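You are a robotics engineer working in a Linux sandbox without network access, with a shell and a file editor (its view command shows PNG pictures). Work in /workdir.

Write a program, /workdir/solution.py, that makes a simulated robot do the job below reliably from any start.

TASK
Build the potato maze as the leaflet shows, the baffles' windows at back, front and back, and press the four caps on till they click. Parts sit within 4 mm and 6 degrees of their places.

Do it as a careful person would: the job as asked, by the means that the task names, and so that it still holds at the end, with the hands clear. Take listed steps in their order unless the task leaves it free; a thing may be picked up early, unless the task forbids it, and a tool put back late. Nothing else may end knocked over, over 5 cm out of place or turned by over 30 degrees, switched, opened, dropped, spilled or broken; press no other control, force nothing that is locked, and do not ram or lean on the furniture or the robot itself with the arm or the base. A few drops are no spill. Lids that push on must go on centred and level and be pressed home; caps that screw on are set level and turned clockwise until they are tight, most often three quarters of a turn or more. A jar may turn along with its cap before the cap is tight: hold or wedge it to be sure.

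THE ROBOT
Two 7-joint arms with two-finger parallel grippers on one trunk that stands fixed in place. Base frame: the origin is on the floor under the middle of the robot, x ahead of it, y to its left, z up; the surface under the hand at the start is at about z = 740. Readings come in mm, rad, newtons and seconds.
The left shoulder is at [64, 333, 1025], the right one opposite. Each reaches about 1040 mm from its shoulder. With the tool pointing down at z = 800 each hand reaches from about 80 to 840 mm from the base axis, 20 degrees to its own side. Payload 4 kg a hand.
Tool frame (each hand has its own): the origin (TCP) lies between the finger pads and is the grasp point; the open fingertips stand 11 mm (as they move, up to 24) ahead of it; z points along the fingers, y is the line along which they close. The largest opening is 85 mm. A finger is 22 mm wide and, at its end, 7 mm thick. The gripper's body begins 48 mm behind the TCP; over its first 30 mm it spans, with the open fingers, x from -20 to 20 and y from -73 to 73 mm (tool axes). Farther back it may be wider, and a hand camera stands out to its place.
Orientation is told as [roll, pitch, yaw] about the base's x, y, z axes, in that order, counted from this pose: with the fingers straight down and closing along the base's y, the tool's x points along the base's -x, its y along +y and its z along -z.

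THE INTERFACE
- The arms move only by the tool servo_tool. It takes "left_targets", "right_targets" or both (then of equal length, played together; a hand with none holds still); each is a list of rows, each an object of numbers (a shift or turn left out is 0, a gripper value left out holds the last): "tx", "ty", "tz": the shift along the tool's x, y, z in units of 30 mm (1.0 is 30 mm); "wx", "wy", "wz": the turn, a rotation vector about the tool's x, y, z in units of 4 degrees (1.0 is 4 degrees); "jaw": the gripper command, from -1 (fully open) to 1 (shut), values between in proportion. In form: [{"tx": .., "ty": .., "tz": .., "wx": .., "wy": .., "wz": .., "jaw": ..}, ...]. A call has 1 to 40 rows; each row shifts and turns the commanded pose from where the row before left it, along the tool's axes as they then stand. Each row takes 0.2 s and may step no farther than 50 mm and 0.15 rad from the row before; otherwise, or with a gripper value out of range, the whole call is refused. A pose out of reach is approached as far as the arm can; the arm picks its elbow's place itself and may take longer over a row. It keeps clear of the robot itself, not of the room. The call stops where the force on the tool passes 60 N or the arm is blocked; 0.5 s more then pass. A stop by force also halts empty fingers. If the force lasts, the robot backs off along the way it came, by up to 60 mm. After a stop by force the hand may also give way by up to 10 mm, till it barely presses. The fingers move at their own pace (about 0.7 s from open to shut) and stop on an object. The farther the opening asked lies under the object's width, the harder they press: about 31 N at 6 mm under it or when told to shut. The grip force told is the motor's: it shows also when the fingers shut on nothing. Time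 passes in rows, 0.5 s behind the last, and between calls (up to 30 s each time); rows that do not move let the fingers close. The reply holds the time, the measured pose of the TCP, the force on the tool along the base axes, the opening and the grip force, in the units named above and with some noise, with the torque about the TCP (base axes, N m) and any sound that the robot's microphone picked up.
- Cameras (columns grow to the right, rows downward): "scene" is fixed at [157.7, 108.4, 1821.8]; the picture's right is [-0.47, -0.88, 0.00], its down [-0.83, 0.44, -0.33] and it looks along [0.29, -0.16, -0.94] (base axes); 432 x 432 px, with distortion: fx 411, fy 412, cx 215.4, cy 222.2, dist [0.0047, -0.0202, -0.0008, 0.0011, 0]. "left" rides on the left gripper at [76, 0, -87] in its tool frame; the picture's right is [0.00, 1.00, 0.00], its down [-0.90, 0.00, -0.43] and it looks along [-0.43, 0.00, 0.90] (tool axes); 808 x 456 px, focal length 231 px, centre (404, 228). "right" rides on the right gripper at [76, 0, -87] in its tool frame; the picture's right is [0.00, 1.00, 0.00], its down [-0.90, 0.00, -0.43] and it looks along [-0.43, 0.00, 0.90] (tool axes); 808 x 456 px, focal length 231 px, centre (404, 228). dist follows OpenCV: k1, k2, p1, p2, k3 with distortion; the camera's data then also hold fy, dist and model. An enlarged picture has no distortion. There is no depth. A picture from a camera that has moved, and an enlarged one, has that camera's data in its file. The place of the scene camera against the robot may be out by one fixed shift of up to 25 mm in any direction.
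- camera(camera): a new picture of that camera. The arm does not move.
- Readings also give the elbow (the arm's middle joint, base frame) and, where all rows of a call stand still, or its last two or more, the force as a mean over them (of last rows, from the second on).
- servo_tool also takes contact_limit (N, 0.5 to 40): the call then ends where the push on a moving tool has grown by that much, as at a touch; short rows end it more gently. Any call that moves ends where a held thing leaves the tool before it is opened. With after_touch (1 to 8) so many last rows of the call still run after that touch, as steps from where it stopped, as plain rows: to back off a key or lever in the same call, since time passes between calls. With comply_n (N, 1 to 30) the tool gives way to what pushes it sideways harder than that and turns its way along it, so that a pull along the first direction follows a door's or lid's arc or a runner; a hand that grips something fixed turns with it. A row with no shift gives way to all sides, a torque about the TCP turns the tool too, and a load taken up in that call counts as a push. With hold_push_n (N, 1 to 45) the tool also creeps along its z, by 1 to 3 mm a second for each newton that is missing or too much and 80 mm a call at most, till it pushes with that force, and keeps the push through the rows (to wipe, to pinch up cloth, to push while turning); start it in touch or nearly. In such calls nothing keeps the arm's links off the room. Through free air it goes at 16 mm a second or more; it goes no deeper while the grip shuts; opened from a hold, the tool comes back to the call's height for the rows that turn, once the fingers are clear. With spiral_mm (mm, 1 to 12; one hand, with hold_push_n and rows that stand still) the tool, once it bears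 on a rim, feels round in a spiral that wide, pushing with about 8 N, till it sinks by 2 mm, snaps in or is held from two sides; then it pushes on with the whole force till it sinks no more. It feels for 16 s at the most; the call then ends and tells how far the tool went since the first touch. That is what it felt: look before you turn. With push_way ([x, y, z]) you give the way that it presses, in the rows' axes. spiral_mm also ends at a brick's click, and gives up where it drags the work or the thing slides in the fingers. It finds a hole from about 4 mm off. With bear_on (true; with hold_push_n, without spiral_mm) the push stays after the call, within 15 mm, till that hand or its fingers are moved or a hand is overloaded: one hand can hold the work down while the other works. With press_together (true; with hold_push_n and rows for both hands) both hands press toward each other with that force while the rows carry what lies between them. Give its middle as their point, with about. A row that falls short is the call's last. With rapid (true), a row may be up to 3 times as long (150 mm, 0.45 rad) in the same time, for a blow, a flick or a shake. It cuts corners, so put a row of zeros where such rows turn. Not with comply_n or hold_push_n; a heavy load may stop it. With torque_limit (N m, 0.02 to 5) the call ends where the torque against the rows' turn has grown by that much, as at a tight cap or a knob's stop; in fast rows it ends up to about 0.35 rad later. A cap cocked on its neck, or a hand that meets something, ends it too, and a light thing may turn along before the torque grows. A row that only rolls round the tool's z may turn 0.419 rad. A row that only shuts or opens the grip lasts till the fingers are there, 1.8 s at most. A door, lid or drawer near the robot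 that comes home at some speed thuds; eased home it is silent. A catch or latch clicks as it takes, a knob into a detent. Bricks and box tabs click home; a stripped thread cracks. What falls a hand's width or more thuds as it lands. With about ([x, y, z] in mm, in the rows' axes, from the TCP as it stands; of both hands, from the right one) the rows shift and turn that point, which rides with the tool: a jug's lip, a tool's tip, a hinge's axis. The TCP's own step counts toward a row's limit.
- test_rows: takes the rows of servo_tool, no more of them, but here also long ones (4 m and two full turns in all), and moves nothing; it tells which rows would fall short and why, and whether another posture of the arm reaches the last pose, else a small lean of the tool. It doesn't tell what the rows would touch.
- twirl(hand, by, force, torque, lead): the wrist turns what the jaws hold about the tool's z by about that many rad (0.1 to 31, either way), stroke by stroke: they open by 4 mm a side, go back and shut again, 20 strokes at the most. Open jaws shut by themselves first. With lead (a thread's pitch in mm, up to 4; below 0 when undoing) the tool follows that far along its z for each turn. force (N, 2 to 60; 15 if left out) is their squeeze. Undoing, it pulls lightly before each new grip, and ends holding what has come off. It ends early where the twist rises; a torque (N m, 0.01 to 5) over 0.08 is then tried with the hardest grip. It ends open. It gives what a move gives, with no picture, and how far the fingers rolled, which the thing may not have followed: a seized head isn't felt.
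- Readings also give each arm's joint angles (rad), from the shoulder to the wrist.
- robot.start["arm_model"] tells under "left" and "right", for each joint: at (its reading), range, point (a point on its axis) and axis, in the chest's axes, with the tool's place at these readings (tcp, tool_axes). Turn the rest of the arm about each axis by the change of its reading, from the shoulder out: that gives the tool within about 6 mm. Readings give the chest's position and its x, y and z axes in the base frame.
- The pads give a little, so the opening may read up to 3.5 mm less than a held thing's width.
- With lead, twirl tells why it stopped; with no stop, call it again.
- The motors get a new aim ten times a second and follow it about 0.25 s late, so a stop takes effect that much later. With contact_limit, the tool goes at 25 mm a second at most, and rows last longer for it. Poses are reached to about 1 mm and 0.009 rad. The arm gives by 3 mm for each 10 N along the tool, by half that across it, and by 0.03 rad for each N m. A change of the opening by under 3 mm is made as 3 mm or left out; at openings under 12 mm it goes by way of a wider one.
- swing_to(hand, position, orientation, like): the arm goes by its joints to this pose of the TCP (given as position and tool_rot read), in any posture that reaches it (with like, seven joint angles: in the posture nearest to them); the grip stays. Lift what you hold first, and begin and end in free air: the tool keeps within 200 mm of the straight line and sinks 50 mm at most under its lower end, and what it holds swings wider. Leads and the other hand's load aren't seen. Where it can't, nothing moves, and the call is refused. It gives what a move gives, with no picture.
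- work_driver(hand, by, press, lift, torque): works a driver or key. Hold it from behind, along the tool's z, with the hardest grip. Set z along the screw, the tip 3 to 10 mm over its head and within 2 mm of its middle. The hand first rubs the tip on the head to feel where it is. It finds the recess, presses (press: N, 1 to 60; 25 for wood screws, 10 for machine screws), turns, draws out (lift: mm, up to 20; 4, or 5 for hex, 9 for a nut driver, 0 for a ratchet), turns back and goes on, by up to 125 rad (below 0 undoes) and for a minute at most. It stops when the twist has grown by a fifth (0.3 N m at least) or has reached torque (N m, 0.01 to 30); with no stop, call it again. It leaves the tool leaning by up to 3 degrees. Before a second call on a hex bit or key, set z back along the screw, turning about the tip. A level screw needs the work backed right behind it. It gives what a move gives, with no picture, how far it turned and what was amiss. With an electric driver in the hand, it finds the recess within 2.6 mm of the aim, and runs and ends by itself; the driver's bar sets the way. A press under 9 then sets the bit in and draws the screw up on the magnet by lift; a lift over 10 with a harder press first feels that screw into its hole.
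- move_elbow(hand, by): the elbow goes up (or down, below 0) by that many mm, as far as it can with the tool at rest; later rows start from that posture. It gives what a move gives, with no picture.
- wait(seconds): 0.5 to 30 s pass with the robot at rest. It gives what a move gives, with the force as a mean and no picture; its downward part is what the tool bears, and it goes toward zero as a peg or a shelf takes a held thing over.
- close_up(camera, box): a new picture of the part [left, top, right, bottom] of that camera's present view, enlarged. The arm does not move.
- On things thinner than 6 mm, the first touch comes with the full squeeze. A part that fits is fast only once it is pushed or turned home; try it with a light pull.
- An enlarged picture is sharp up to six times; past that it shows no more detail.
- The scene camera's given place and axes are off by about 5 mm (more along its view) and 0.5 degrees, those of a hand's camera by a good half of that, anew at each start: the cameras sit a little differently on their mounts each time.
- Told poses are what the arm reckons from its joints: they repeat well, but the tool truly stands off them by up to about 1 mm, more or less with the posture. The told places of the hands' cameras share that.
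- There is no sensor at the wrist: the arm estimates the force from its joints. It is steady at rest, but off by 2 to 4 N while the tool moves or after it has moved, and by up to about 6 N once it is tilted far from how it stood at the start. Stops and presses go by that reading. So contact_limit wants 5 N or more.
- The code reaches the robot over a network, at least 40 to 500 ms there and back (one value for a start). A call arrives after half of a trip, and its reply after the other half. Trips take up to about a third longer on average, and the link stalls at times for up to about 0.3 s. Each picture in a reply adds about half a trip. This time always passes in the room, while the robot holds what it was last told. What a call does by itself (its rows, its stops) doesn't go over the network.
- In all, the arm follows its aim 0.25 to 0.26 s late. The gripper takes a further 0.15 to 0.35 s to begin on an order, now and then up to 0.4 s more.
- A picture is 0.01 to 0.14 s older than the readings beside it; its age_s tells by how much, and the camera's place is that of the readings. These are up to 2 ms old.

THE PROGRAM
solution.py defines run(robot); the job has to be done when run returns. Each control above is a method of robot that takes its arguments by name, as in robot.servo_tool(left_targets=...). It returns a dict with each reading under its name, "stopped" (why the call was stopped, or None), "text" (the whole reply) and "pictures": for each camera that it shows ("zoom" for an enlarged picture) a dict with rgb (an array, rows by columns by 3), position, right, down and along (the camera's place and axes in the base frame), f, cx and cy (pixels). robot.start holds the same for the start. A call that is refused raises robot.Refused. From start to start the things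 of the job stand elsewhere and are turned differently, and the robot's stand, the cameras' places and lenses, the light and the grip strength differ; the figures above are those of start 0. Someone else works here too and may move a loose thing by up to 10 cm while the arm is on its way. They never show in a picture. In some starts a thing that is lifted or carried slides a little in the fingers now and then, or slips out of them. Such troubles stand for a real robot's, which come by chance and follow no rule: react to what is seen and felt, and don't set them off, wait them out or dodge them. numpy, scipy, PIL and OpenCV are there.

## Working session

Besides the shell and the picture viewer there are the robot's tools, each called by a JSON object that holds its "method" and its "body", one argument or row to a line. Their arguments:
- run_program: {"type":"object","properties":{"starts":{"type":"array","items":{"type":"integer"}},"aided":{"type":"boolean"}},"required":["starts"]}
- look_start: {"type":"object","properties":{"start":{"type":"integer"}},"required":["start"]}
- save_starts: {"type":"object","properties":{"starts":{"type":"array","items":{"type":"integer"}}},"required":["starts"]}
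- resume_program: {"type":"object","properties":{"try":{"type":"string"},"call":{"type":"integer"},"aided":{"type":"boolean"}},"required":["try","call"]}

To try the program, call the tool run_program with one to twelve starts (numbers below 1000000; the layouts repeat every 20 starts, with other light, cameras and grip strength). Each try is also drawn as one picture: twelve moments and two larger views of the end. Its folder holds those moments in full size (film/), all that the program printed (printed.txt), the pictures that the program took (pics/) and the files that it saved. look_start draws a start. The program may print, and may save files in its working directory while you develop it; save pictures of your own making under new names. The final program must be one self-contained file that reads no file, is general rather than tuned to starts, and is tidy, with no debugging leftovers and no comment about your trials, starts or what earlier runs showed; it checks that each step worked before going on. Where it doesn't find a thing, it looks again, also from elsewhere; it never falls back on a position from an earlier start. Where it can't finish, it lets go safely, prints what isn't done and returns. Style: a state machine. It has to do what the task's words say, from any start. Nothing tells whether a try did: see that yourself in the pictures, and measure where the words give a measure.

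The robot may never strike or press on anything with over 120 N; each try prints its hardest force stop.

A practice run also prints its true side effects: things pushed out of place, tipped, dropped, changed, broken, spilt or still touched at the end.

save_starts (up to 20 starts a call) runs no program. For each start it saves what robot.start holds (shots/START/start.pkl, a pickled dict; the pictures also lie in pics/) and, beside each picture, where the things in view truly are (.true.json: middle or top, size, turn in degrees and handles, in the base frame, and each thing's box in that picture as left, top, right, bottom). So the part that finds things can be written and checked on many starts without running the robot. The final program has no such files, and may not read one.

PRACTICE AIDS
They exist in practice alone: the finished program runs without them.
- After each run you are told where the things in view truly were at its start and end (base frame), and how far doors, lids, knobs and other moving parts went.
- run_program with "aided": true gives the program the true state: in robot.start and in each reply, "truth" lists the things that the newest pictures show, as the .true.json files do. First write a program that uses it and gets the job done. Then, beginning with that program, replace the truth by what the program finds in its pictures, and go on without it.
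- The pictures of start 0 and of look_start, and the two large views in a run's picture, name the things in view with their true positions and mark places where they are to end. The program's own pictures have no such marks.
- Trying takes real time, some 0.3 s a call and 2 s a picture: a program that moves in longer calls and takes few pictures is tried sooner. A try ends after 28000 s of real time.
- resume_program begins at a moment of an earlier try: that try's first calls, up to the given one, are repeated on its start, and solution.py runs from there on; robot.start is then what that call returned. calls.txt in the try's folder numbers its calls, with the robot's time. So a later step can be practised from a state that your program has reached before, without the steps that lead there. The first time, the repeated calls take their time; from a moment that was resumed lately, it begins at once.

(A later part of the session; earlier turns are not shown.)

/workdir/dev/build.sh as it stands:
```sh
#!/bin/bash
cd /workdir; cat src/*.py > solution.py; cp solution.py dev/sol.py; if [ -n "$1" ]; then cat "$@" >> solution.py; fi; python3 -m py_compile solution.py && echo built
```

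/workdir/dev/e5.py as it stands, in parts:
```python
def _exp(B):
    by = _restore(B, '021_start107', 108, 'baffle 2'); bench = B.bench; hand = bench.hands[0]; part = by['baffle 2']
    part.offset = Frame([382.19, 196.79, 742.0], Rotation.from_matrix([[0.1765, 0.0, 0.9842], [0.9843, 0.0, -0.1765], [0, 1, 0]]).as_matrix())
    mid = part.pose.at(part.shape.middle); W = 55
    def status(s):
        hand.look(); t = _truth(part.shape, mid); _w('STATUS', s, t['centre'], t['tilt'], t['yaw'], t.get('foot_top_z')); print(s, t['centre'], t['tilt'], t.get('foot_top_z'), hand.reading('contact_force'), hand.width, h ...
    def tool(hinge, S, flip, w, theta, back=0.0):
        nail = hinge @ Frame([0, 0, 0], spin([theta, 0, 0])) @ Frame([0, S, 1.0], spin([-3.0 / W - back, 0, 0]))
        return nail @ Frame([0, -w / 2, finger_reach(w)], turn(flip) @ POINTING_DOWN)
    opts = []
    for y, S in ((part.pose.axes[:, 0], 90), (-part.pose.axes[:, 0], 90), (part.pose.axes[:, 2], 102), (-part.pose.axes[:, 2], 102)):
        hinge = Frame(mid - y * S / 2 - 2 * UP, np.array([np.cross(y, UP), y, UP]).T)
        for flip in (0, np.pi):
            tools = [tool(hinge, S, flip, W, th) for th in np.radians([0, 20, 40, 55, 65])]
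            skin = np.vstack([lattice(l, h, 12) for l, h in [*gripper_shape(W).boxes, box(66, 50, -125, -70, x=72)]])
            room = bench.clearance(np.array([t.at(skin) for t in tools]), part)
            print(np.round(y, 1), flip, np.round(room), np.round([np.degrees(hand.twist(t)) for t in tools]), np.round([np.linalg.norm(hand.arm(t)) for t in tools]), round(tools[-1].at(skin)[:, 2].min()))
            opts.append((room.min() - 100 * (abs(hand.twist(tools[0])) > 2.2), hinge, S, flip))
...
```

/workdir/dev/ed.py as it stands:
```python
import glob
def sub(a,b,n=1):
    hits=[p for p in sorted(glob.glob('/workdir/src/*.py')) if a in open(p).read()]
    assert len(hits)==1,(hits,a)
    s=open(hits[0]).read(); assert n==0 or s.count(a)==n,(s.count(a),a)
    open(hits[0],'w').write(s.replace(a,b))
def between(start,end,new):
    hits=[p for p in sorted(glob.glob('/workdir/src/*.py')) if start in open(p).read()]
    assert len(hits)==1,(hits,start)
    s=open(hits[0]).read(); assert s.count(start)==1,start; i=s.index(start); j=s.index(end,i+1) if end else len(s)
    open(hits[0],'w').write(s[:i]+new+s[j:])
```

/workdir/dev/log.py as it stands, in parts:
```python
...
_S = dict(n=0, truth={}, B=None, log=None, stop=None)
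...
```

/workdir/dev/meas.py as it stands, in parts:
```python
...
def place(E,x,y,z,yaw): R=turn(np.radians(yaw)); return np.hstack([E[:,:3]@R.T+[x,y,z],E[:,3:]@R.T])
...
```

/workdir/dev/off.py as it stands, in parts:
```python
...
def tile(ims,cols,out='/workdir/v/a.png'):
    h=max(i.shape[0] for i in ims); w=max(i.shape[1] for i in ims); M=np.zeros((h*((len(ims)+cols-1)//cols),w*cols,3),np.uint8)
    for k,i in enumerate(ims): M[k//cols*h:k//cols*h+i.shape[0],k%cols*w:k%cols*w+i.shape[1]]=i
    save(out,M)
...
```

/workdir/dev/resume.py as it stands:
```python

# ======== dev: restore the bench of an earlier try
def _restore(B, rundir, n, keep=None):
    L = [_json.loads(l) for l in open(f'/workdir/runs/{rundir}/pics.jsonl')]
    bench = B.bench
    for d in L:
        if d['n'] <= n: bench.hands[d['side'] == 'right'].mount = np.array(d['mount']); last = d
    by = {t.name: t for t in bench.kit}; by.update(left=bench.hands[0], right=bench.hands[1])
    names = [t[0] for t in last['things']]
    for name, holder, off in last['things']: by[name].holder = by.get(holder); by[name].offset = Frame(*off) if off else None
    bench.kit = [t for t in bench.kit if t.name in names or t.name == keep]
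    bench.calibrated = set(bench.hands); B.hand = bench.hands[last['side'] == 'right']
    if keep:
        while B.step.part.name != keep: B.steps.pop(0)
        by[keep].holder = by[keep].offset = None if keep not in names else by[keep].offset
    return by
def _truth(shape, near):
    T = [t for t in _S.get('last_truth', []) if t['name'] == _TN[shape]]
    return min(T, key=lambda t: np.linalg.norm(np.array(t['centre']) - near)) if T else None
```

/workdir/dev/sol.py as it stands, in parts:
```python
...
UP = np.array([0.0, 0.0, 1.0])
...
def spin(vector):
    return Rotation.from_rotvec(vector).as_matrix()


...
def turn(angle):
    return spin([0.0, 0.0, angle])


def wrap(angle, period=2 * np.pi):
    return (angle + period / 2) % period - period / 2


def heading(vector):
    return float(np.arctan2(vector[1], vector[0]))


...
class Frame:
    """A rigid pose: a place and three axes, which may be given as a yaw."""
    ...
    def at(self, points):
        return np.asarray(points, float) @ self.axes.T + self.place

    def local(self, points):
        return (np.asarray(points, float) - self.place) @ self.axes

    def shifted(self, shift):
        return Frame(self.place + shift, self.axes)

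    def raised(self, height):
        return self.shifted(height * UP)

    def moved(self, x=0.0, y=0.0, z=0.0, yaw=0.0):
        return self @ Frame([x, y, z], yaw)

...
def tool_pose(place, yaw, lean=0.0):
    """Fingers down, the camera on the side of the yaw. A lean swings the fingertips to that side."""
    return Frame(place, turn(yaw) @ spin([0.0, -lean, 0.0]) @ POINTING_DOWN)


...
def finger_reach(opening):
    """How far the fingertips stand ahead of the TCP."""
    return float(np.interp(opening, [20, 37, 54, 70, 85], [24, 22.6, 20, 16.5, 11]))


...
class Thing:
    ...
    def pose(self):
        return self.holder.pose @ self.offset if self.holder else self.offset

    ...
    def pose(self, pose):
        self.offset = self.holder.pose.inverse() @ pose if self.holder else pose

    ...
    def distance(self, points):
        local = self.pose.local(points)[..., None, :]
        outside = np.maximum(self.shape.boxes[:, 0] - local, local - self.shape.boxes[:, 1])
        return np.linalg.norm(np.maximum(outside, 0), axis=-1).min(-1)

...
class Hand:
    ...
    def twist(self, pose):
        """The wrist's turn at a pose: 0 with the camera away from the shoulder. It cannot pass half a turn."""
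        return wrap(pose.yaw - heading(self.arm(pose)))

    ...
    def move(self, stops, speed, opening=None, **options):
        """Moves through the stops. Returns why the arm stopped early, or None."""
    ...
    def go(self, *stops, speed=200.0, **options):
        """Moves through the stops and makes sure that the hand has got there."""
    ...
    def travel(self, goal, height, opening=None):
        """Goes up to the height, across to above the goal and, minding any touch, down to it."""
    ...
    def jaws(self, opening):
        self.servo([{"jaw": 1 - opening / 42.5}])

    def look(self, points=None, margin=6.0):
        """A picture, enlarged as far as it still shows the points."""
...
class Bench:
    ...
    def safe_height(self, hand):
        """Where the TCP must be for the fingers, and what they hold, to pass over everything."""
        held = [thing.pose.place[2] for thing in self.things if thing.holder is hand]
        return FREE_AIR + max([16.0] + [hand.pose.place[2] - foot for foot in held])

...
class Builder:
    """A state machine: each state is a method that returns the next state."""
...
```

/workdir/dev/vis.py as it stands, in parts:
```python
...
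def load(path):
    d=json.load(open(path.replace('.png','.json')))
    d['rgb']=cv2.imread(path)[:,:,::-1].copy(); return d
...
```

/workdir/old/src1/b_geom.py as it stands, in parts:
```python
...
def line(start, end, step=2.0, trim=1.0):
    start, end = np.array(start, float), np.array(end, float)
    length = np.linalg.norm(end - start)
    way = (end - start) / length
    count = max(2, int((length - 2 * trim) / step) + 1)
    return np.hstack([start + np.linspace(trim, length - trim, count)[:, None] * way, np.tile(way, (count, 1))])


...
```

View /workdir/v/a.png

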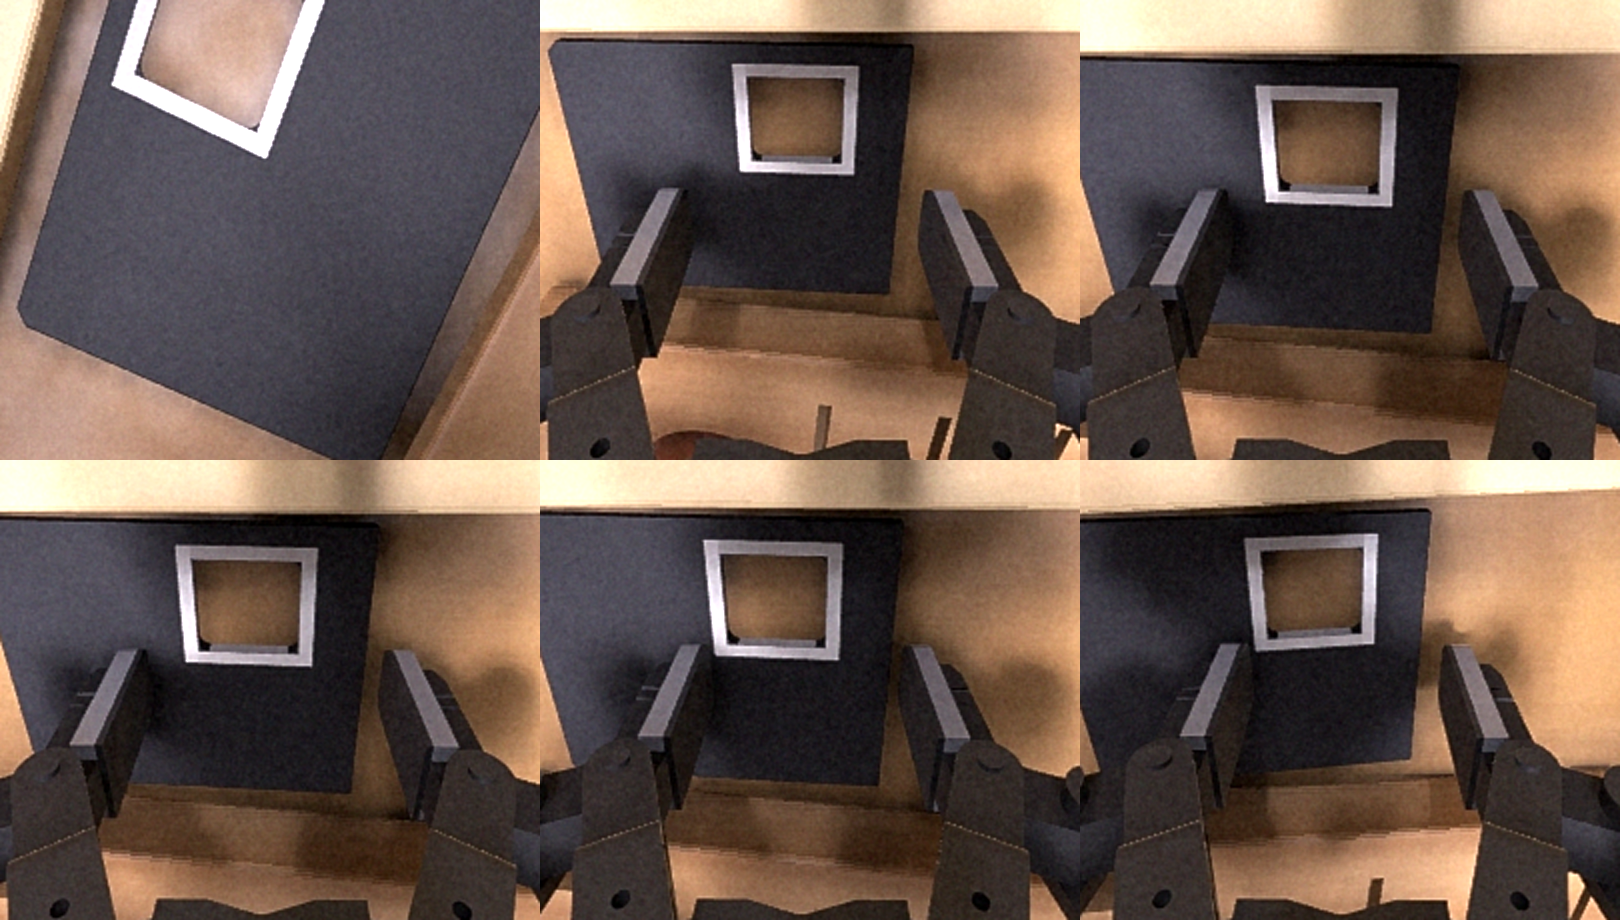

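```bash
cd /workdir && python3 - <<'EOF'
s=open('dev/e5.py').read()
i=s.index("    opts = []"); 
s=s[:i].replace("W = 55","W = 81")+'''    y, S, flip = -part.pose.axes[:, 2], 102, np.pi
    hinge = Frame(mid - y * S / 2 - 2 * UP, np.array([np.cross(y, UP), y, UP]).T)
    t0 = tool(hinge, S, flip, W, 0).shifted(4 * hinge.axes[:, 1])
    hand.travel(t0.raised(15), bench.safe_height(hand), W); status('hover')
    hand.move([t0.raised(-8)], 8, contact_limit=7); dz = hand.pose.place[2] - t0.place[2]; print(dz); status('touch')
    hand.move([t0.raised(dz).shifted(-8 * y)], 10); status('pushed')
    hinge = hinge.shifted(-4 * y).raised(dz)
    last = 0
    def T(a, back=0): return tool(hinge.shifted(-y * 0.4 * a).raised(-4.0), S, flip, W, np.radians(a), np.radians(back))
    hand.move([T(0)], 10); status('press')
    for th in (15, 30, 45, 52):
        print(hand.move([T(a) for a in np.linspace(last, th, 9)[1:]], 30)); last = th
        status(f'theta {th}')
    for th, back in ((62, 10), (75, 30), (88, 60)):
        print(hand.move([T(last + (th - last) * k / 8, _S.get('b', 0) + (back - _S.get('b', 0)) * k / 8) for k in range(1, 9)], 30)); last = th; _S['b'] = back
        status(f'theta {th} back {back}')
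    hand.move([hand.aim.raised(30)], 30); status('lifted')
Builder.run = _exp
'''
open('dev/e5.py','w').write(s)
EOF
dev/build.sh dev/log.py dev/resume.py dev/e5.py
```

```text
built
```

{"method": "resume_program", "body": {
  "try": "021_start107",
  "call": 108,
  "aided": true
}}

```text
start 107: the program ran to its end; ended at 283 s after 25 calls; force stops 0; side effects: none; picture: runs/023_start107/film.png
truly, at the start (base frame, mm): maze base middle [454.0, 59.0, 752.0], turned -14.0 degrees; window wall middle [375.0, 365.0, 791.0], turned -99.0 degrees; black baffle middle [414.0, 358.0, 798.0], turned -99.0 degrees; black baffle middle [453.0, 352.0, 798.0], turned -99.0 degrees; black baffle middle [493.0, 345.0, 798.0], turned -99.0 degrees; short wall middle [533.0, 339.0, 791.0], turned -99.0 degrees; clear pane middle [572.0, 333.0, 791.0], turned -99.0 degrees; long wall middle [612.0, 326.0, 791.0], turned -99.0 degrees; corner post middle [437.0, -151.0, 811.0], turned -86.0 degrees; corner post middle [441.0, -205.0, 811.0], turned -86.0 degrees; corner post middle [445.0, -259.0, 811.0], turned -86.0 degrees; corner post middle [448.0, -313.0, 811.0], turned -86.0 degrees; clay pot middle [357.0, -152.0, 762.0], turned -86.0 degrees; seed potato middle [362.0, -225.0, 772.0], turned -86.0 degrees; maze lid middle [552.0, -224.0, 757.0], turned -86.0 degrees; post cap middle [393.0, -280.0, 752.0], turned 94.0 degrees
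truly, at the end (base frame, mm): maze base middle [454.0, 59.0, 752.0], turned -14.0 degrees; window wall middle [375.0, 365.0, 791.0], turned -99.0 degrees; black baffle middle [420.0, 356.0, 798.0], turned -99.0 degrees; black baffle middle [441.0, 186.0, 742.0], turned 80.0 degrees; black baffle middle [493.0, 345.0, 798.0], turned -99.0 degrees; short wall middle [533.0, 339.0, 791.0], turned -99.0 degrees; clear pane middle [572.0, 333.0, 791.0], turned -99.0 degrees; long wall middle [612.0, 326.0, 791.0], turned -99.0 degrees; corner post middle [437.0, -151.0, 811.0], turned -86.0 degrees; corner post middle [441.0, -205.0, 811.0], turned -86.0 degrees; corner post middle [445.0, -259.0, 811.0], turned -86.0 degrees; corner post middle [448.0, -313.0, 811.0], turned -86.0 degrees; clay pot middle [395.0, 74.0, 776.0], turned -104.0 degrees; seed potato middle [396.0, 74.0, 812.0], turned -130.0 degrees; maze lid middle [552.0, -224.0, 757.0], turned -86.0 degrees; post cap middle [393.0, -280.0, 752.0], turned 94.0 degrees
hover [432.0, 188.0, 742.0] 90 [740.0, 744.0] [-1.1  1.1 -0.6] 81.2 0.1
-0.4577742062059542
touch [432.0, 188.0, 742.0] 90 [740.0, 744.0] [0.  1.6 0.6] 81.5 0.3
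pushed [437.0, 187.0, 742.0] 90 [740.0, 744.0] [-2.8  1.4  1.7] 81.5 0.6
press [437.0, 187.0, 742.0] 90 [740.0, 744.0] [-3.1  3.   9.2] 82.9 3.3
None
theta 15 [441.0, 186.0, 742.0] 90 [740.0, 744.0] [-1.2  1.3  1.4] 81.5 0.1
None
theta 30 [441.0, 186.0, 742.0] 90 [740.0, 744.0] [ 0.4  1.5 -0.4] 81.5 0.1
None
theta 45 [441.0, 186.0, 742.0] 90 [740.0, 744.0] [0.4 2.4 0.2] 81.5 0.1
None
theta 52 [441.0, 186.0, 742.0] 90 [740.0, 744.0] [-1.3  3.  -1.3] 81.5 0.1
None
theta 62 back 10 [441.0, 186.0, 742.0] 90 [740.0, 744.0] [ 1.7  2.5 -0.9] 81.5 0.1
None
theta 75 back 30 [441.0, 186.0, 742.0] 90 [740.0, 744.0] [1.  1.  0.4] 81.5 0.1
None
theta 88 back 60 [441.0, 186.0, 742.0] 90 [740.0, 744.0] [ 1.1  2.8 -0.7] 81.5 0.1
lifted [441.0, 186.0, 742.0] 90 [740.0, 744.0] [1.  0.3 0.1] 81.5 0.0
calls 25 clock 282 real 51
```

```bash
cd /workdir && python3 - <<'EOF'
s=open('dev/e5.py').read()
s=s.replace("-y * 0.4 * a).raised(-4.0)","-y * 0.0 * a).raised(-np.interp(a, [0, 30, 50], [12, 10, 5]))")
s=s.replace("status('press')\n","status('press'); hand.jaws(W - 12); status('squeeze')\n")
s=s.replace("for th in (15, 30, 45, 52)","for th in (6, 15, 30, 45, 52)")
open('dev/e5.py','w').write(s)
EOF
dev/build.sh dev/log.py dev/resume.py dev/e5.py
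```

```text
built
```

{"method": "resume_program", "body": {
  "try": "021_start107",
  "call": 108,
  "aided": true
}}

```text
start 107: the program ran to its end; ended at 291 s after 29 calls; force stops 0; side effects: none; picture: runs/024_start107/film.png
truly, at the start (base frame, mm): maze base middle [454.0, 59.0, 752.0], turned -14.0 degrees; window wall middle [375.0, 365.0, 791.0], turned -99.0 degrees; black baffle middle [414.0, 358.0, 798.0], turned -99.0 degrees; black baffle middle [453.0, 352.0, 798.0], turned -99.0 degrees; black baffle middle [493.0, 345.0, 798.0], turned -99.0 degrees; short wall middle [533.0, 339.0, 791.0], turned -99.0 degrees; clear pane middle [572.0, 333.0, 791.0], turned -99.0 degrees; long wall middle [612.0, 326.0, 791.0], turned -99.0 degrees; corner post middle [437.0, -151.0, 811.0], turned -86.0 degrees; corner post middle [441.0, -205.0, 811.0], turned -86.0 degrees; corner post middle [445.0, -259.0, 811.0], turned -86.0 degrees; corner post middle [448.0, -313.0, 811.0], turned -86.0 degrees; clay pot middle [357.0, -152.0, 762.0], turned -86.0 degrees; seed potato middle [362.0, -225.0, 772.0], turned -86.0 degrees; maze lid middle [552.0, -224.0, 757.0], turned -86.0 degrees; post cap middle [393.0, -280.0, 752.0], turned 94.0 degrees
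truly, at the end (base frame, mm): maze base middle [454.0, 59.0, 752.0], turned -14.0 degrees; window wall middle [375.0, 365.0, 791.0], turned -99.0 degrees; black baffle middle [420.0, 356.0, 798.0], turned -99.0 degrees; black baffle middle [438.0, 186.0, 742.0], turned 82.0 degrees; black baffle middle [493.0, 345.0, 798.0], turned -99.0 degrees; short wall middle [533.0, 339.0, 791.0], turned -99.0 degrees; clear pane middle [572.0, 333.0, 791.0], turned -99.0 degrees; long wall middle [612.0, 326.0, 791.0], turned -99.0 degrees; corner post middle [437.0, -151.0, 811.0], turned -86.0 degrees; corner post middle [441.0, -205.0, 811.0], turned -86.0 degrees; corner post middle [445.0, -259.0, 811.0], turned -86.0 degrees; corner post middle [448.0, -313.0, 811.0], turned -86.0 degrees; clay pot middle [395.0, 74.0, 776.0], turned -104.0 degrees; seed potato middle [396.0, 74.0, 812.0], turned -130.0 degrees; maze lid middle [552.0, -224.0, 757.0], turned -86.0 degrees; post cap middle [393.0, -280.0, 752.0], turned 94.0 degrees
hover [432.0, 188.0, 742.0] 90 [740.0, 744.0] [-1.1  1.1 -0.6] 81.2 0.1
-0.4577742062059542
touch [432.0, 188.0, 742.0] 90 [740.0, 744.0] [0.  1.6 0.6] 81.5 0.3
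pushed [436.0, 187.0, 742.0] 90 [740.0, 744.0] [-1.2  1.6  1.8] 81.5 0.5
press [436.0, 187.0, 742.0] 90 [740.0, 744.0] [-3.2  4.4 23.2] 86.1 12.4
squeeze [437.0, 187.0, 742.0] 90 [740.0, 744.0] [-12.    5.8  37.3] 76.3 23.2
stopped in row 8 (left hand): the held thing left the tool; the commanded pose is now the measured one
theta 6 [446.0, 184.0, 742.0] 90 [740.0, 744.0] [-1.3  0.   4.6] 66.5 1.4
None
theta 15 [425.0, 189.0, 742.0] 90 [740.0, 744.0] [1.1 0.9 2.9] 71.0 0.9
None
theta 30 [433.0, 188.0, 742.0] 90 [740.0, 744.0] [0.3 1.3 2.5] 69.6 0.0
None
theta 45 [438.0, 186.0, 742.0] 90 [740.0, 744.0] [ 1.3  1.6 -0.9] 68.9 0.1
None
theta 52 [438.0, 186.0, 742.0] 90 [740.0, 744.0] [0.  1.7 0. ] 68.9 0.1
None
theta 62 back 10 [438.0, 186.0, 742.0] 90 [740.0, 744.0] [ 1.4  1.3 -0.7] 68.9 0.0
None
theta 75 back 30 [438.0, 186.0, 742.0] 90 [740.0, 744.0] [ 2.   1.1 -1.8] 68.9 0.0
None
theta 88 back 60 [438.0, 186.0, 742.0] 90 [740.0, 744.0] [-1.9  2.1 -0.7] 68.9 0.1
lifted [438.0, 186.0, 742.0] 90 [740.0, 744.0] [-0.1  1.5  0.2] 68.9 0.1
calls 29 clock 290 real 70
```

```bash
cd /workdir && python3 - <<'EOF'
s=open('dev/e5.py').read()
i=s.index("    def tool(hinge"); 
s=s[:i].replace("W = 55","W = 81").replace("hand.look(); t = _truth","hand.look(hand.pose.at([[0,0,15]]) + 70*np.vstack([np.eye(3),-np.eye(3)])*[1,1,.3]); r = [x['centre'] for x in _S['last_truth'] if x['name']=='maze base']; t = _truth").replace("print(s, t['centre']","print(s, r, t['centre']")+'''    W = 50
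    # drag by the face towards the base, then pivot against it
    base = bench.base.pose; y = base.axes[:, 1] * np.sign(base.local(mid)[1]); S = 90
    x = np.cross(y, UP); yaw = heading(x)
    if abs(hand.twist(tool_pose(mid, yaw))) > 1.6: yaw += np.pi
    edge = base.place + 67 * y; print('gap', (mid - edge) @ y - 45, 'yaw', np.degrees(wrap(heading(part.pose.axes[:, 0]) - heading(y), np.pi)))
    on = tool_pose(mid + (2 + finger_reach(40)) * UP, yaw)
    hand.travel(on.raised(15), bench.safe_height(hand), 40)
    hand.move([on.raised(-8)], 8, contact_limit=7); dz = hand.pose.place[2] - on.place[2]; print(dz); status('touch')
    gap = (mid - edge) @ y - 45
    dy = wrap(heading(y) - heading(part.pose.axes[:, 0]), np.pi)
    hand.move([on.raised(dz - 3), Frame(on.raised(dz - 3).place - (gap - 1) * y, turn(dy) @ on.axes)], 20); status('dragged')
    hand.move([hand.aim.raised(20)], 30)
    foot = mid - (gap + 45) * y; foot[2] = 740 + dz
    side = np.sign(tool_pose(mid, yaw).axes[:, 1] @ y)
    def T(a, inward=0.0, w=W, lift=0.0):
        a = np.radians(a); nail = foot + (S - inward) * (np.cos(a) * y + np.sin(a) * UP) + lift * UP
        axes = spin(-x * 5.0 / W) @ tool_pose(mid, yaw).axes
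        return Frame(nail, axes).moved(0, -side * w / 2, -finger_reach(w))
    hand.go(T(0, -5, lift=15), opening=W); hand.move([T(0, -5, lift=-8)], 8, contact_limit=7); d2 = hand.pose.place[2] - T(0, -5).place[2]; print(d2); status('down')
    hand.move([T(0, -5, lift=d2 - 1), T(0, 4, lift=d2 - 1)], 10); status('pushed')
    last = 0
    for th in (8, 20, 40, 60, 75, 85):
        print(hand.move([T(a, 4 + np.interp(a, [0, 10, 60, 90], [0, 2, 8, 8])) for a in np.linspace(last, th, 9)[1:]], 30)); last = th
        status(f'theta {th}')
    hand.move([hand.aim.raised(30)], 30); status('lifted')
Builder.run = _exp
'''
open('dev/e6.py','w').write(s)
EOF
dev/build.sh dev/log.py dev/resume.py dev/e6.py
```

```text
built
```

{"method": "resume_program", "body": {
  "try": "021_start107",
  "call": 108,
  "aided": true
}}

```text
start 107: the program ran to its end; ended at 285 s after 26 calls; force stops 0; side effects: none; picture: runs/025_start107/film.png
truly, at the start (base frame, mm): maze base middle [454.0, 59.0, 752.0], turned -14.0 degrees; window wall middle [375.0, 365.0, 791.0], turned -99.0 degrees; black baffle middle [414.0, 358.0, 798.0], turned -99.0 degrees; black baffle middle [453.0, 352.0, 798.0], turned -99.0 degrees; black baffle middle [493.0, 345.0, 798.0], turned -99.0 degrees; short wall middle [533.0, 339.0, 791.0], turned -99.0 degrees; clear pane middle [572.0, 333.0, 791.0], turned -99.0 degrees; long wall middle [612.0, 326.0, 791.0], turned -99.0 degrees; corner post middle [437.0, -151.0, 811.0], turned -86.0 degrees; corner post middle [441.0, -205.0, 811.0], turned -86.0 degrees; corner post middle [445.0, -259.0, 811.0], turned -86.0 degrees; corner post middle [448.0, -313.0, 811.0], turned -86.0 degrees; clay pot middle [357.0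, -152.0, 762.0], turned -86.0 degrees; seed potato middle [362.0, -225.0, 772.0], turned -86.0 degrees; maze lid middle [552.0, -224.0, 757.0], turned -86.0 degrees; post cap middle [393.0, -280.0, 752.0], turned 94.0 degrees
truly, at the end (base frame, mm): maze base middle [454.0, 59.0, 752.0], turned -14.0 degrees; window wall middle [375.0, 365.0, 791.0], turned -99.0 degrees; black baffle middle [420.0, 356.0, 798.0], turned -99.0 degrees; black baffle middle [430.0, 185.0, 742.0], turned 79.0 degrees; black baffle middle [493.0, 345.0, 798.0], turned -99.0 degrees; clear pane middle [572.0, 333.0, 791.0], turned -99.0 degrees; long wall middle [612.0, 326.0, 791.0], turned -99.0 degrees; corner post middle [437.0, -151.0, 811.0], turned -86.0 degrees; corner post middle [441.0, -205.0, 811.0], turned -86.0 degrees; corner post middle [445.0, -259.0, 811.0], turned -86.0 degrees; corner post middle [448.0, -313.0, 811.0], turned -86.0 degrees; clay pot middle [395.0, 74.0, 776.0], turned -104.0 degrees; seed potato middle [396.0, 74.0, 812.0], turned -130.0 degrees; maze lid middle [552.0, -224.0, 757.0], turned -86.0 degrees; post cap middle [393.0, -280.0, 752.0], turned 94.0 degrees; post cap middle [396.0, -330.0, 752.0], turned 94.0 degrees
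gap 7.795400243615518 yaw 3.530704888561212
0.45882352941180216
touch [[454.0, 59.0, 752.0]] [432.0, 188.0, 742.0] 90 [740.0, 744.0] [-0.9  0.5 -0.3] 39.9 0.1
dragged [[454.0, 59.0, 752.0]] [431.0, 186.0, 742.0] 90 [740.0, 744.0] [0.5 4.  7.4] 40.2 1.7
1.4365493183339595
down [[454.0, 59.0, 752.0]] [430.0, 185.0, 742.0] 90 [740.0, 744.0] [-1.6 -2.9  0.9] 50.4 0.1
pushed [[454.0, 59.0, 752.0]] [430.0, 185.0, 742.0] 90 [740.0, 744.0] [-2.3  2.7  8.2] 51.1 1.9
None
theta 8 [[454.0, 59.0, 752.0]] [430.0, 185.0, 742.0] 90 [740.0, 744.0] [-1.   1.6  1. ] 50.0 0.0
None
theta 20 [[454.0, 59.0, 752.0]] [430.0, 185.0, 742.0] 90 [740.0, 744.0] [ 0.6  1.1 -0.4] 50.0 0.1
None
theta 40 [[454.0, 59.0, 752.0]] [430.0, 185.0, 742.0] 90 [740.0, 744.0] [-0.1  1.4  0.9] 50.0 0.0
None
theta 60 [[454.0, 59.0, 752.0]] [430.0, 185.0, 742.0] 90 [740.0, 744.0] [-0.4  1.8 -0.3] 50.0 0.1
None
theta 75 [[454.0, 59.0, 752.0]] [430.0, 185.0, 742.0] 90 [740.0, 744.0] [-0.3  1.5  0.5] 50.0 0.1
None
theta 85 [[454.0, 59.0, 752.0]] [430.0, 185.0, 742.0] 90 [740.0, 744.0] [ 0.3  1.4 -0.1] 50.0 0.1
lifted [[454.0, 59.0, 752.0]] [430.0, 185.0, 742.0] 90 [740.0, 744.0] [-0.3  1.  -0.1] 50.0 0.0
calls 26 clock 284 real 44
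```

```bash
cd /workdir && python3 - <<'EOF'
s=open('dev/e6.py').read()
a=s.index("    gap = (mid - edge)"); b=s.index("    side = np.sign")
s=s[:a]+'''    hand.move([on.raised(dz - 6)], 20); status('pressed')
    for k in (1, 2, 3):
        hand.move([on.raised(dz - 6).shifted(8 * k * x)], 20); status('dragged')
    hand.move([hand.aim.raised(20)], 30); status('up')
    t = _truth(part.shape, mid); mid = np.array(t['centre']); gap = (mid - edge) @ y - 45; print('gap', gap)
    foot = mid - (gap + 45) * y; foot[2] = 740 + dz
'''+s[b:]
s=s.replace("T(0, -5","T(0, -gap - 6")
s=s.replace("T(0, 4, lift=d2 - 1)","T(0, 6, lift=d2)").replace("T(a, 4 + np","T(a, 6 + np").replace("lift=d2 - 1","lift=d2")
open('dev/e6.py','w').write(s)
EOF
dev/build.sh dev/log.py dev/resume.py dev/e6.py
```

```text
built
```

{"method": "resume_program", "body": {
  "try": "021_start107",
  "call": 108,
  "aided": true
}}

```text
start 107: the program ran to its end; ended at 291 s after 33 calls; force stops 0; side effects: none; picture: runs/026_start107/film.png
truly, at the start (base frame, mm): maze base middle [454.0, 59.0, 752.0], turned -14.0 degrees; window wall middle [375.0, 365.0, 791.0], turned -99.0 degrees; black baffle middle [414.0, 358.0, 798.0], turned -99.0 degrees; black baffle middle [453.0, 352.0, 798.0], turned -99.0 degrees; black baffle middle [493.0, 345.0, 798.0], turned -99.0 degrees; short wall middle [533.0, 339.0, 791.0], turned -99.0 degrees; clear pane middle [572.0, 333.0, 791.0], turned -99.0 degrees; long wall middle [612.0, 326.0, 791.0], turned -99.0 degrees; corner post middle [437.0, -151.0, 811.0], turned -86.0 degrees; corner post middle [441.0, -205.0, 811.0], turned -86.0 degrees; corner post middle [445.0, -259.0, 811.0], turned -86.0 degrees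; corner post middle [448.0, -313.0, 811.0], turned -86.0 degrees; clay pot middle [357.0, -152.0, 762.0], turned -86.0 degrees; seed potato middle [362.0, -225.0, 772.0], turned -86.0 degrees; maze lid middle [552.0, -224.0, 757.0], turned -86.0 degrees; post cap middle [393.0, -280.0, 752.0], turned 94.0 degrees
truly, at the end (base frame, mm): maze base middle [454.0, 59.0, 752.0], turned -14.0 degrees; window wall middle [375.0, 365.0, 791.0], turned -99.0 degrees; black baffle middle [420.0, 357.0, 798.0], turned -99.0 degrees; black baffle middle [455.0, 182.0, 742.0], turned 80.0 degrees; black baffle middle [493.0, 346.0, 798.0], turned -99.0 degrees; clear pane middle [572.0, 333.0, 791.0], turned -99.0 degrees; long wall middle [612.0, 327.0, 791.0], turned -99.0 degrees; corner post middle [437.0, -151.0, 811.0], turned -86.0 degrees; corner post middle [441.0, -205.0, 811.0], turned -86.0 degrees; corner post middle [445.0, -259.0, 811.0], turned -86.0 degrees; corner post middle [448.0, -313.0, 811.0], turned -86.0 degrees; clay pot middle [395.0, 74.0, 776.0], turned -104.0 degrees; seed potato middle [396.0, 74.0, 812.0], turned -130.0 degrees; maze lid middle [552.0, -224.0, 757.0], turned -86.0 degrees; post cap middle [393.0, -280.0, 752.0], turned 94.0 degrees; post cap middle [396.0, -330.0, 752.0], turned 94.0 degrees
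gap 7.795400243615518 yaw 3.530704888561212
0.3588235294117794
touch [[454.0, 59.0, 752.0]] [432.0, 188.0, 742.0] 90 [740.0, 744.0] [-0.7 -0.2  0. ] 39.9 0.4
pressed [[454.0, 59.0, 752.0]] [432.0, 188.0, 742.0] 90 [740.0, 744.0] [-3.6  0.8 13. ] 40.2 1.3
dragged [[454.0, 59.0, 752.0]] [439.0, 186.0, 742.0] 90 [740.0, 744.0] [-3.8  2.6 13.9] 40.2 1.2
dragged [[454.0, 59.0, 752.0]] [448.0, 184.0, 742.0] 90 [740.0, 744.0] [-4.1  1.8 13.5] 40.2 1.2
dragged [[454.0, 59.0, 752.0]] [454.0, 182.0, 742.0] 90 [740.0, 744.0] [-5.4  1.8 14.2] 40.2 1.0
up [[454.0, 59.0, 752.0]] [455.0, 182.0, 742.0] 90 [740.0, 744.0] [ 1.1  1.1 -0.5] 39.9 0.1
gap 7.525962081079236
11.33654931833405
down [[454.0, 59.0, 752.0]] [455.0, 182.0, 742.0] 90 [740.0, 744.0] [-1.5 -1.2  3.6] 51.1 0.0
pushed [[454.0, 59.0, 752.0]] [455.0, 182.0, 742.0] 90 [740.0, 744.0] [-0.1  1.  -0.1] 50.0 0.1
None
theta 8 [[454.0, 59.0, 752.0]] [455.0, 182.0, 742.0] 90 [740.0, 744.0] [0.3 0.9 1.5] 50.0 0.0
None
theta 20 [[454.0, 59.0, 752.0]] [455.0, 182.0, 742.0] 90 [740.0, 744.0] [ 0.6  1.8 -0.4] 50.0 0.1
None
theta 40 [[454.0, 59.0, 752.0]] [455.0, 182.0, 742.0] 90 [740.0, 744.0] [-0.5  1.2  0.9] 50.0 0.1
None
theta 60 [[454.0, 59.0, 752.0]] [455.0, 182.0, 742.0] 90 [740.0, 744.0] [ 1.7  0.8 -0.8] 50.0 0.0
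None
theta 75 [[454.0, 59.0, 752.0]] [455.0, 182.0, 742.0] 90 [740.0, 744.0] [ 0.4  1.  -1.2] 50.0 0.1
None
theta 85 [[454.0, 59.0, 752.0]] [455.0, 182.0, 742.0] 90 [740.0, 744.0] [-1.7  2.1 -0.7] 50.0 0.0
lifted [[454.0, 59.0, 752.0]] [455.0, 182.0, 742.0] 90 [740.0, 744.0] [-1.5  0.6 -0.3] 50.0 0.1
calls 33 clock 291 real 54
```

```bash
cd /workdir && python3 - <<'EOF'
s=open('dev/e6.py').read()
a=s.index("    for k in (1, 2, 3)"); b=s.index("    hand.move([hand.aim.raised(20)]")
s=s[:a]+'''    dy = wrap(heading(y) - heading(part.pose.axes[:, 0]), np.pi)
    hand.move([Frame(on.raised(dz - 6).place - 13 * y, turn(dy) @ on.axes)], 20); status('dragged')
'''+s[b:]
s=s.replace("T(0, -gap - 6","T(0, -gap - 4")
s=s.replace("    foot = mid","    print('rack', bench.rack.distance(np.array([mid + 45 * y])))\n    foot = mid")
open('dev/e6.py','w').write(s)
EOF
dev/build.sh dev/log.py dev/resume.py dev/e6.py
```

```text
built
```

{"method": "resume_program", "body": {
  "try": "021_start107",
  "call": 108,
  "aided": true
}}

```text
start 107: the program ran to its end; ended at 286 s after 29 calls; force stops 0; side effects: none; picture: runs/027_start107/film.png
truly, at the start (base frame, mm): maze base middle [454.0, 59.0, 752.0], turned -14.0 degrees; window wall middle [375.0, 365.0, 791.0], turned -99.0 degrees; black baffle middle [414.0, 358.0, 798.0], turned -99.0 degrees; black baffle middle [453.0, 352.0, 798.0], turned -99.0 degrees; black baffle middle [493.0, 345.0, 798.0], turned -99.0 degrees; short wall middle [533.0, 339.0, 791.0], turned -99.0 degrees; clear pane middle [572.0, 333.0, 791.0], turned -99.0 degrees; long wall middle [612.0, 326.0, 791.0], turned -99.0 degrees; corner post middle [437.0, -151.0, 811.0], turned -86.0 degrees; corner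 post middle [441.0, -205.0, 811.0], turned -86.0 degrees; corner post middle [445.0, -259.0, 811.0], turned -86.0 degrees; corner post middle [448.0, -313.0, 811.0], turned -86.0 degrees; clay pot middle [357.0, -152.0, 762.0], turned -86.0 degrees; seed potato middle [362.0, -225.0, 772.0], turned -86.0 degrees; maze lid middle [552.0, -224.0, 757.0], turned -86.0 degrees; post cap middle [393.0, -280.0, 752.0], turned 94.0 degrees
truly, at the end (base frame, mm): maze base middle [454.0, 59.0, 752.0], turned -14.0 degrees; window wall middle [375.0, 365.0, 791.0], turned -99.0 degrees; black baffle middle [420.0, 356.0, 798.0], turned -99.0 degrees; black baffle middle [431.0, 182.0, 742.0], turned 79.0 degrees; black baffle middle [493.0, 345.0, 798.0], turned -99.0 degrees; clear pane middle [572.0, 333.0, 791.0], turned -99.0 degrees; long wall middle [612.0, 326.0, 791.0], turned -99.0 degrees; corner post middle [437.0, -151.0, 811.0], turned -86.0 degrees; corner post middle [441.0, -205.0, 811.0], turned -86.0 degrees; corner post middle [445.0, -259.0, 811.0], turned -86.0 degrees; corner post middle [448.0, -313.0, 811.0], turned -86.0 degrees; clay pot middle [395.0, 74.0, 776.0], turned -104.0 degrees; seed potato middle [396.0, 74.0, 812.0], turned -130.0 degrees; maze lid middle [552.0, -224.0, 757.0], turned -86.0 degrees; post cap middle [393.0, -280.0, 752.0], turned 94.0 degrees; post cap middle [396.0, -330.0, 752.0], turned 94.0 degrees
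gap 7.795400243615518 yaw 3.530704888561212
0.3588235294117794
touch [[454.0, 59.0, 752.0]] [432.0, 188.0, 742.0] 90 [740.0, 744.0] [-0.7 -0.2  0. ] 39.9 0.4
pressed [[454.0, 59.0, 752.0]] [432.0, 188.0, 742.0] 90 [740.0, 744.0] [-3.6  0.8 13. ] 40.2 1.3
dragged [[454.0, 59.0, 752.0]] [432.0, 182.0, 742.0] 90 [740.0, 744.0] [-1.8  0.9 16. ] 40.9 6.9
up [[454.0, 59.0, 752.0]] [431.0, 182.0, 742.0] 90 [740.0, 744.0] [0.5 1.5 0.1] 39.5 0.0
gap 1.8429951551957657
rack [14.22]
12.036549318333982
down [[454.0, 59.0, 752.0]] [431.0, 182.0, 742.0] 90 [740.0, 744.0] [ 0.3 -1.1  0.5] 50.4 0.1
pushed [[454.0, 59.0, 752.0]] [431.0, 182.0, 742.0] 90 [740.0, 744.0] [-0.4  1.4 -0.7] 49.7 0.1
None
theta 8 [[454.0, 59.0, 752.0]] [431.0, 182.0, 742.0] 90 [740.0, 744.0] [-1.4  1.5  0. ] 49.7 0.1
None
theta 20 [[454.0, 59.0, 752.0]] [431.0, 182.0, 742.0] 90 [740.0, 744.0] [-1.4  3.  -0.4] 49.7 0.0
None
theta 40 [[454.0, 59.0, 752.0]] [431.0, 182.0, 742.0] 90 [740.0, 744.0] [ 1.   2.6 -0.1] 49.7 0.0
None
theta 60 [[454.0, 59.0, 752.0]] [431.0, 182.0, 742.0] 90 [740.0, 744.0] [0.7 0.7 0.6] 49.7 0.0
None
theta 75 [[454.0, 59.0, 752.0]] [431.0, 182.0, 742.0] 90 [740.0, 744.0] [0.7 2.2 0. ] 49.7 0.1
None
theta 85 [[454.0, 59.0, 752.0]] [431.0, 182.0, 742.0] 90 [740.0, 744.0] [-0.9  0.8 -0.4] 49.7 0.0
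lifted [[454.0, 59.0, 752.0]] [431.0, 182.0, 742.0] 90 [740.0, 744.0] [ 0.1  0.4 -2.1] 49.7 0.0
calls 29 clock 286 real 46
```

```bash
cd /workdir/dev && python3 - <<'EOF'
from off import *
ims=[]
for s in (0,1,3,4,7,9,12,15,17,18):
    im=cv2.imread(glob.glob(f'/workdir/shots/{s}/pics/*scene.png')[0])[...,::-1]
    d=vis.load(glob.glob(f'/workdir/shots/{s}/pics/*scene.png')[0])
    cam=Frame(d['position'],np.array([d['right'],d['down'],d['along']]).T)
    X,Y=np.meshgrid(np.arange(950,100,-2.),np.arange(700,-700,-2.),indexing='ij')
    q=cam.local(np.stack([X,Y,0*X+740],-1)); u=(np.array([d['cx'],d['cy']])+d['f']*q[...,:2]/q[...,2:]).astype(np.float32)
    v=cv2.remap(np.ascontiguousarray(im),u[...,0],u[...,1],cv2.INTER_CUBIC)
    for x in (200,300,700): cv2.line(v,(0,(950-x)//2),(30,(950-x)//2),(255,255,0))
    ims.append(cv2.resize(v,None,fx=.75,fy=.75))
tile(ims,3)
EOF
```

```text
(no output)
```

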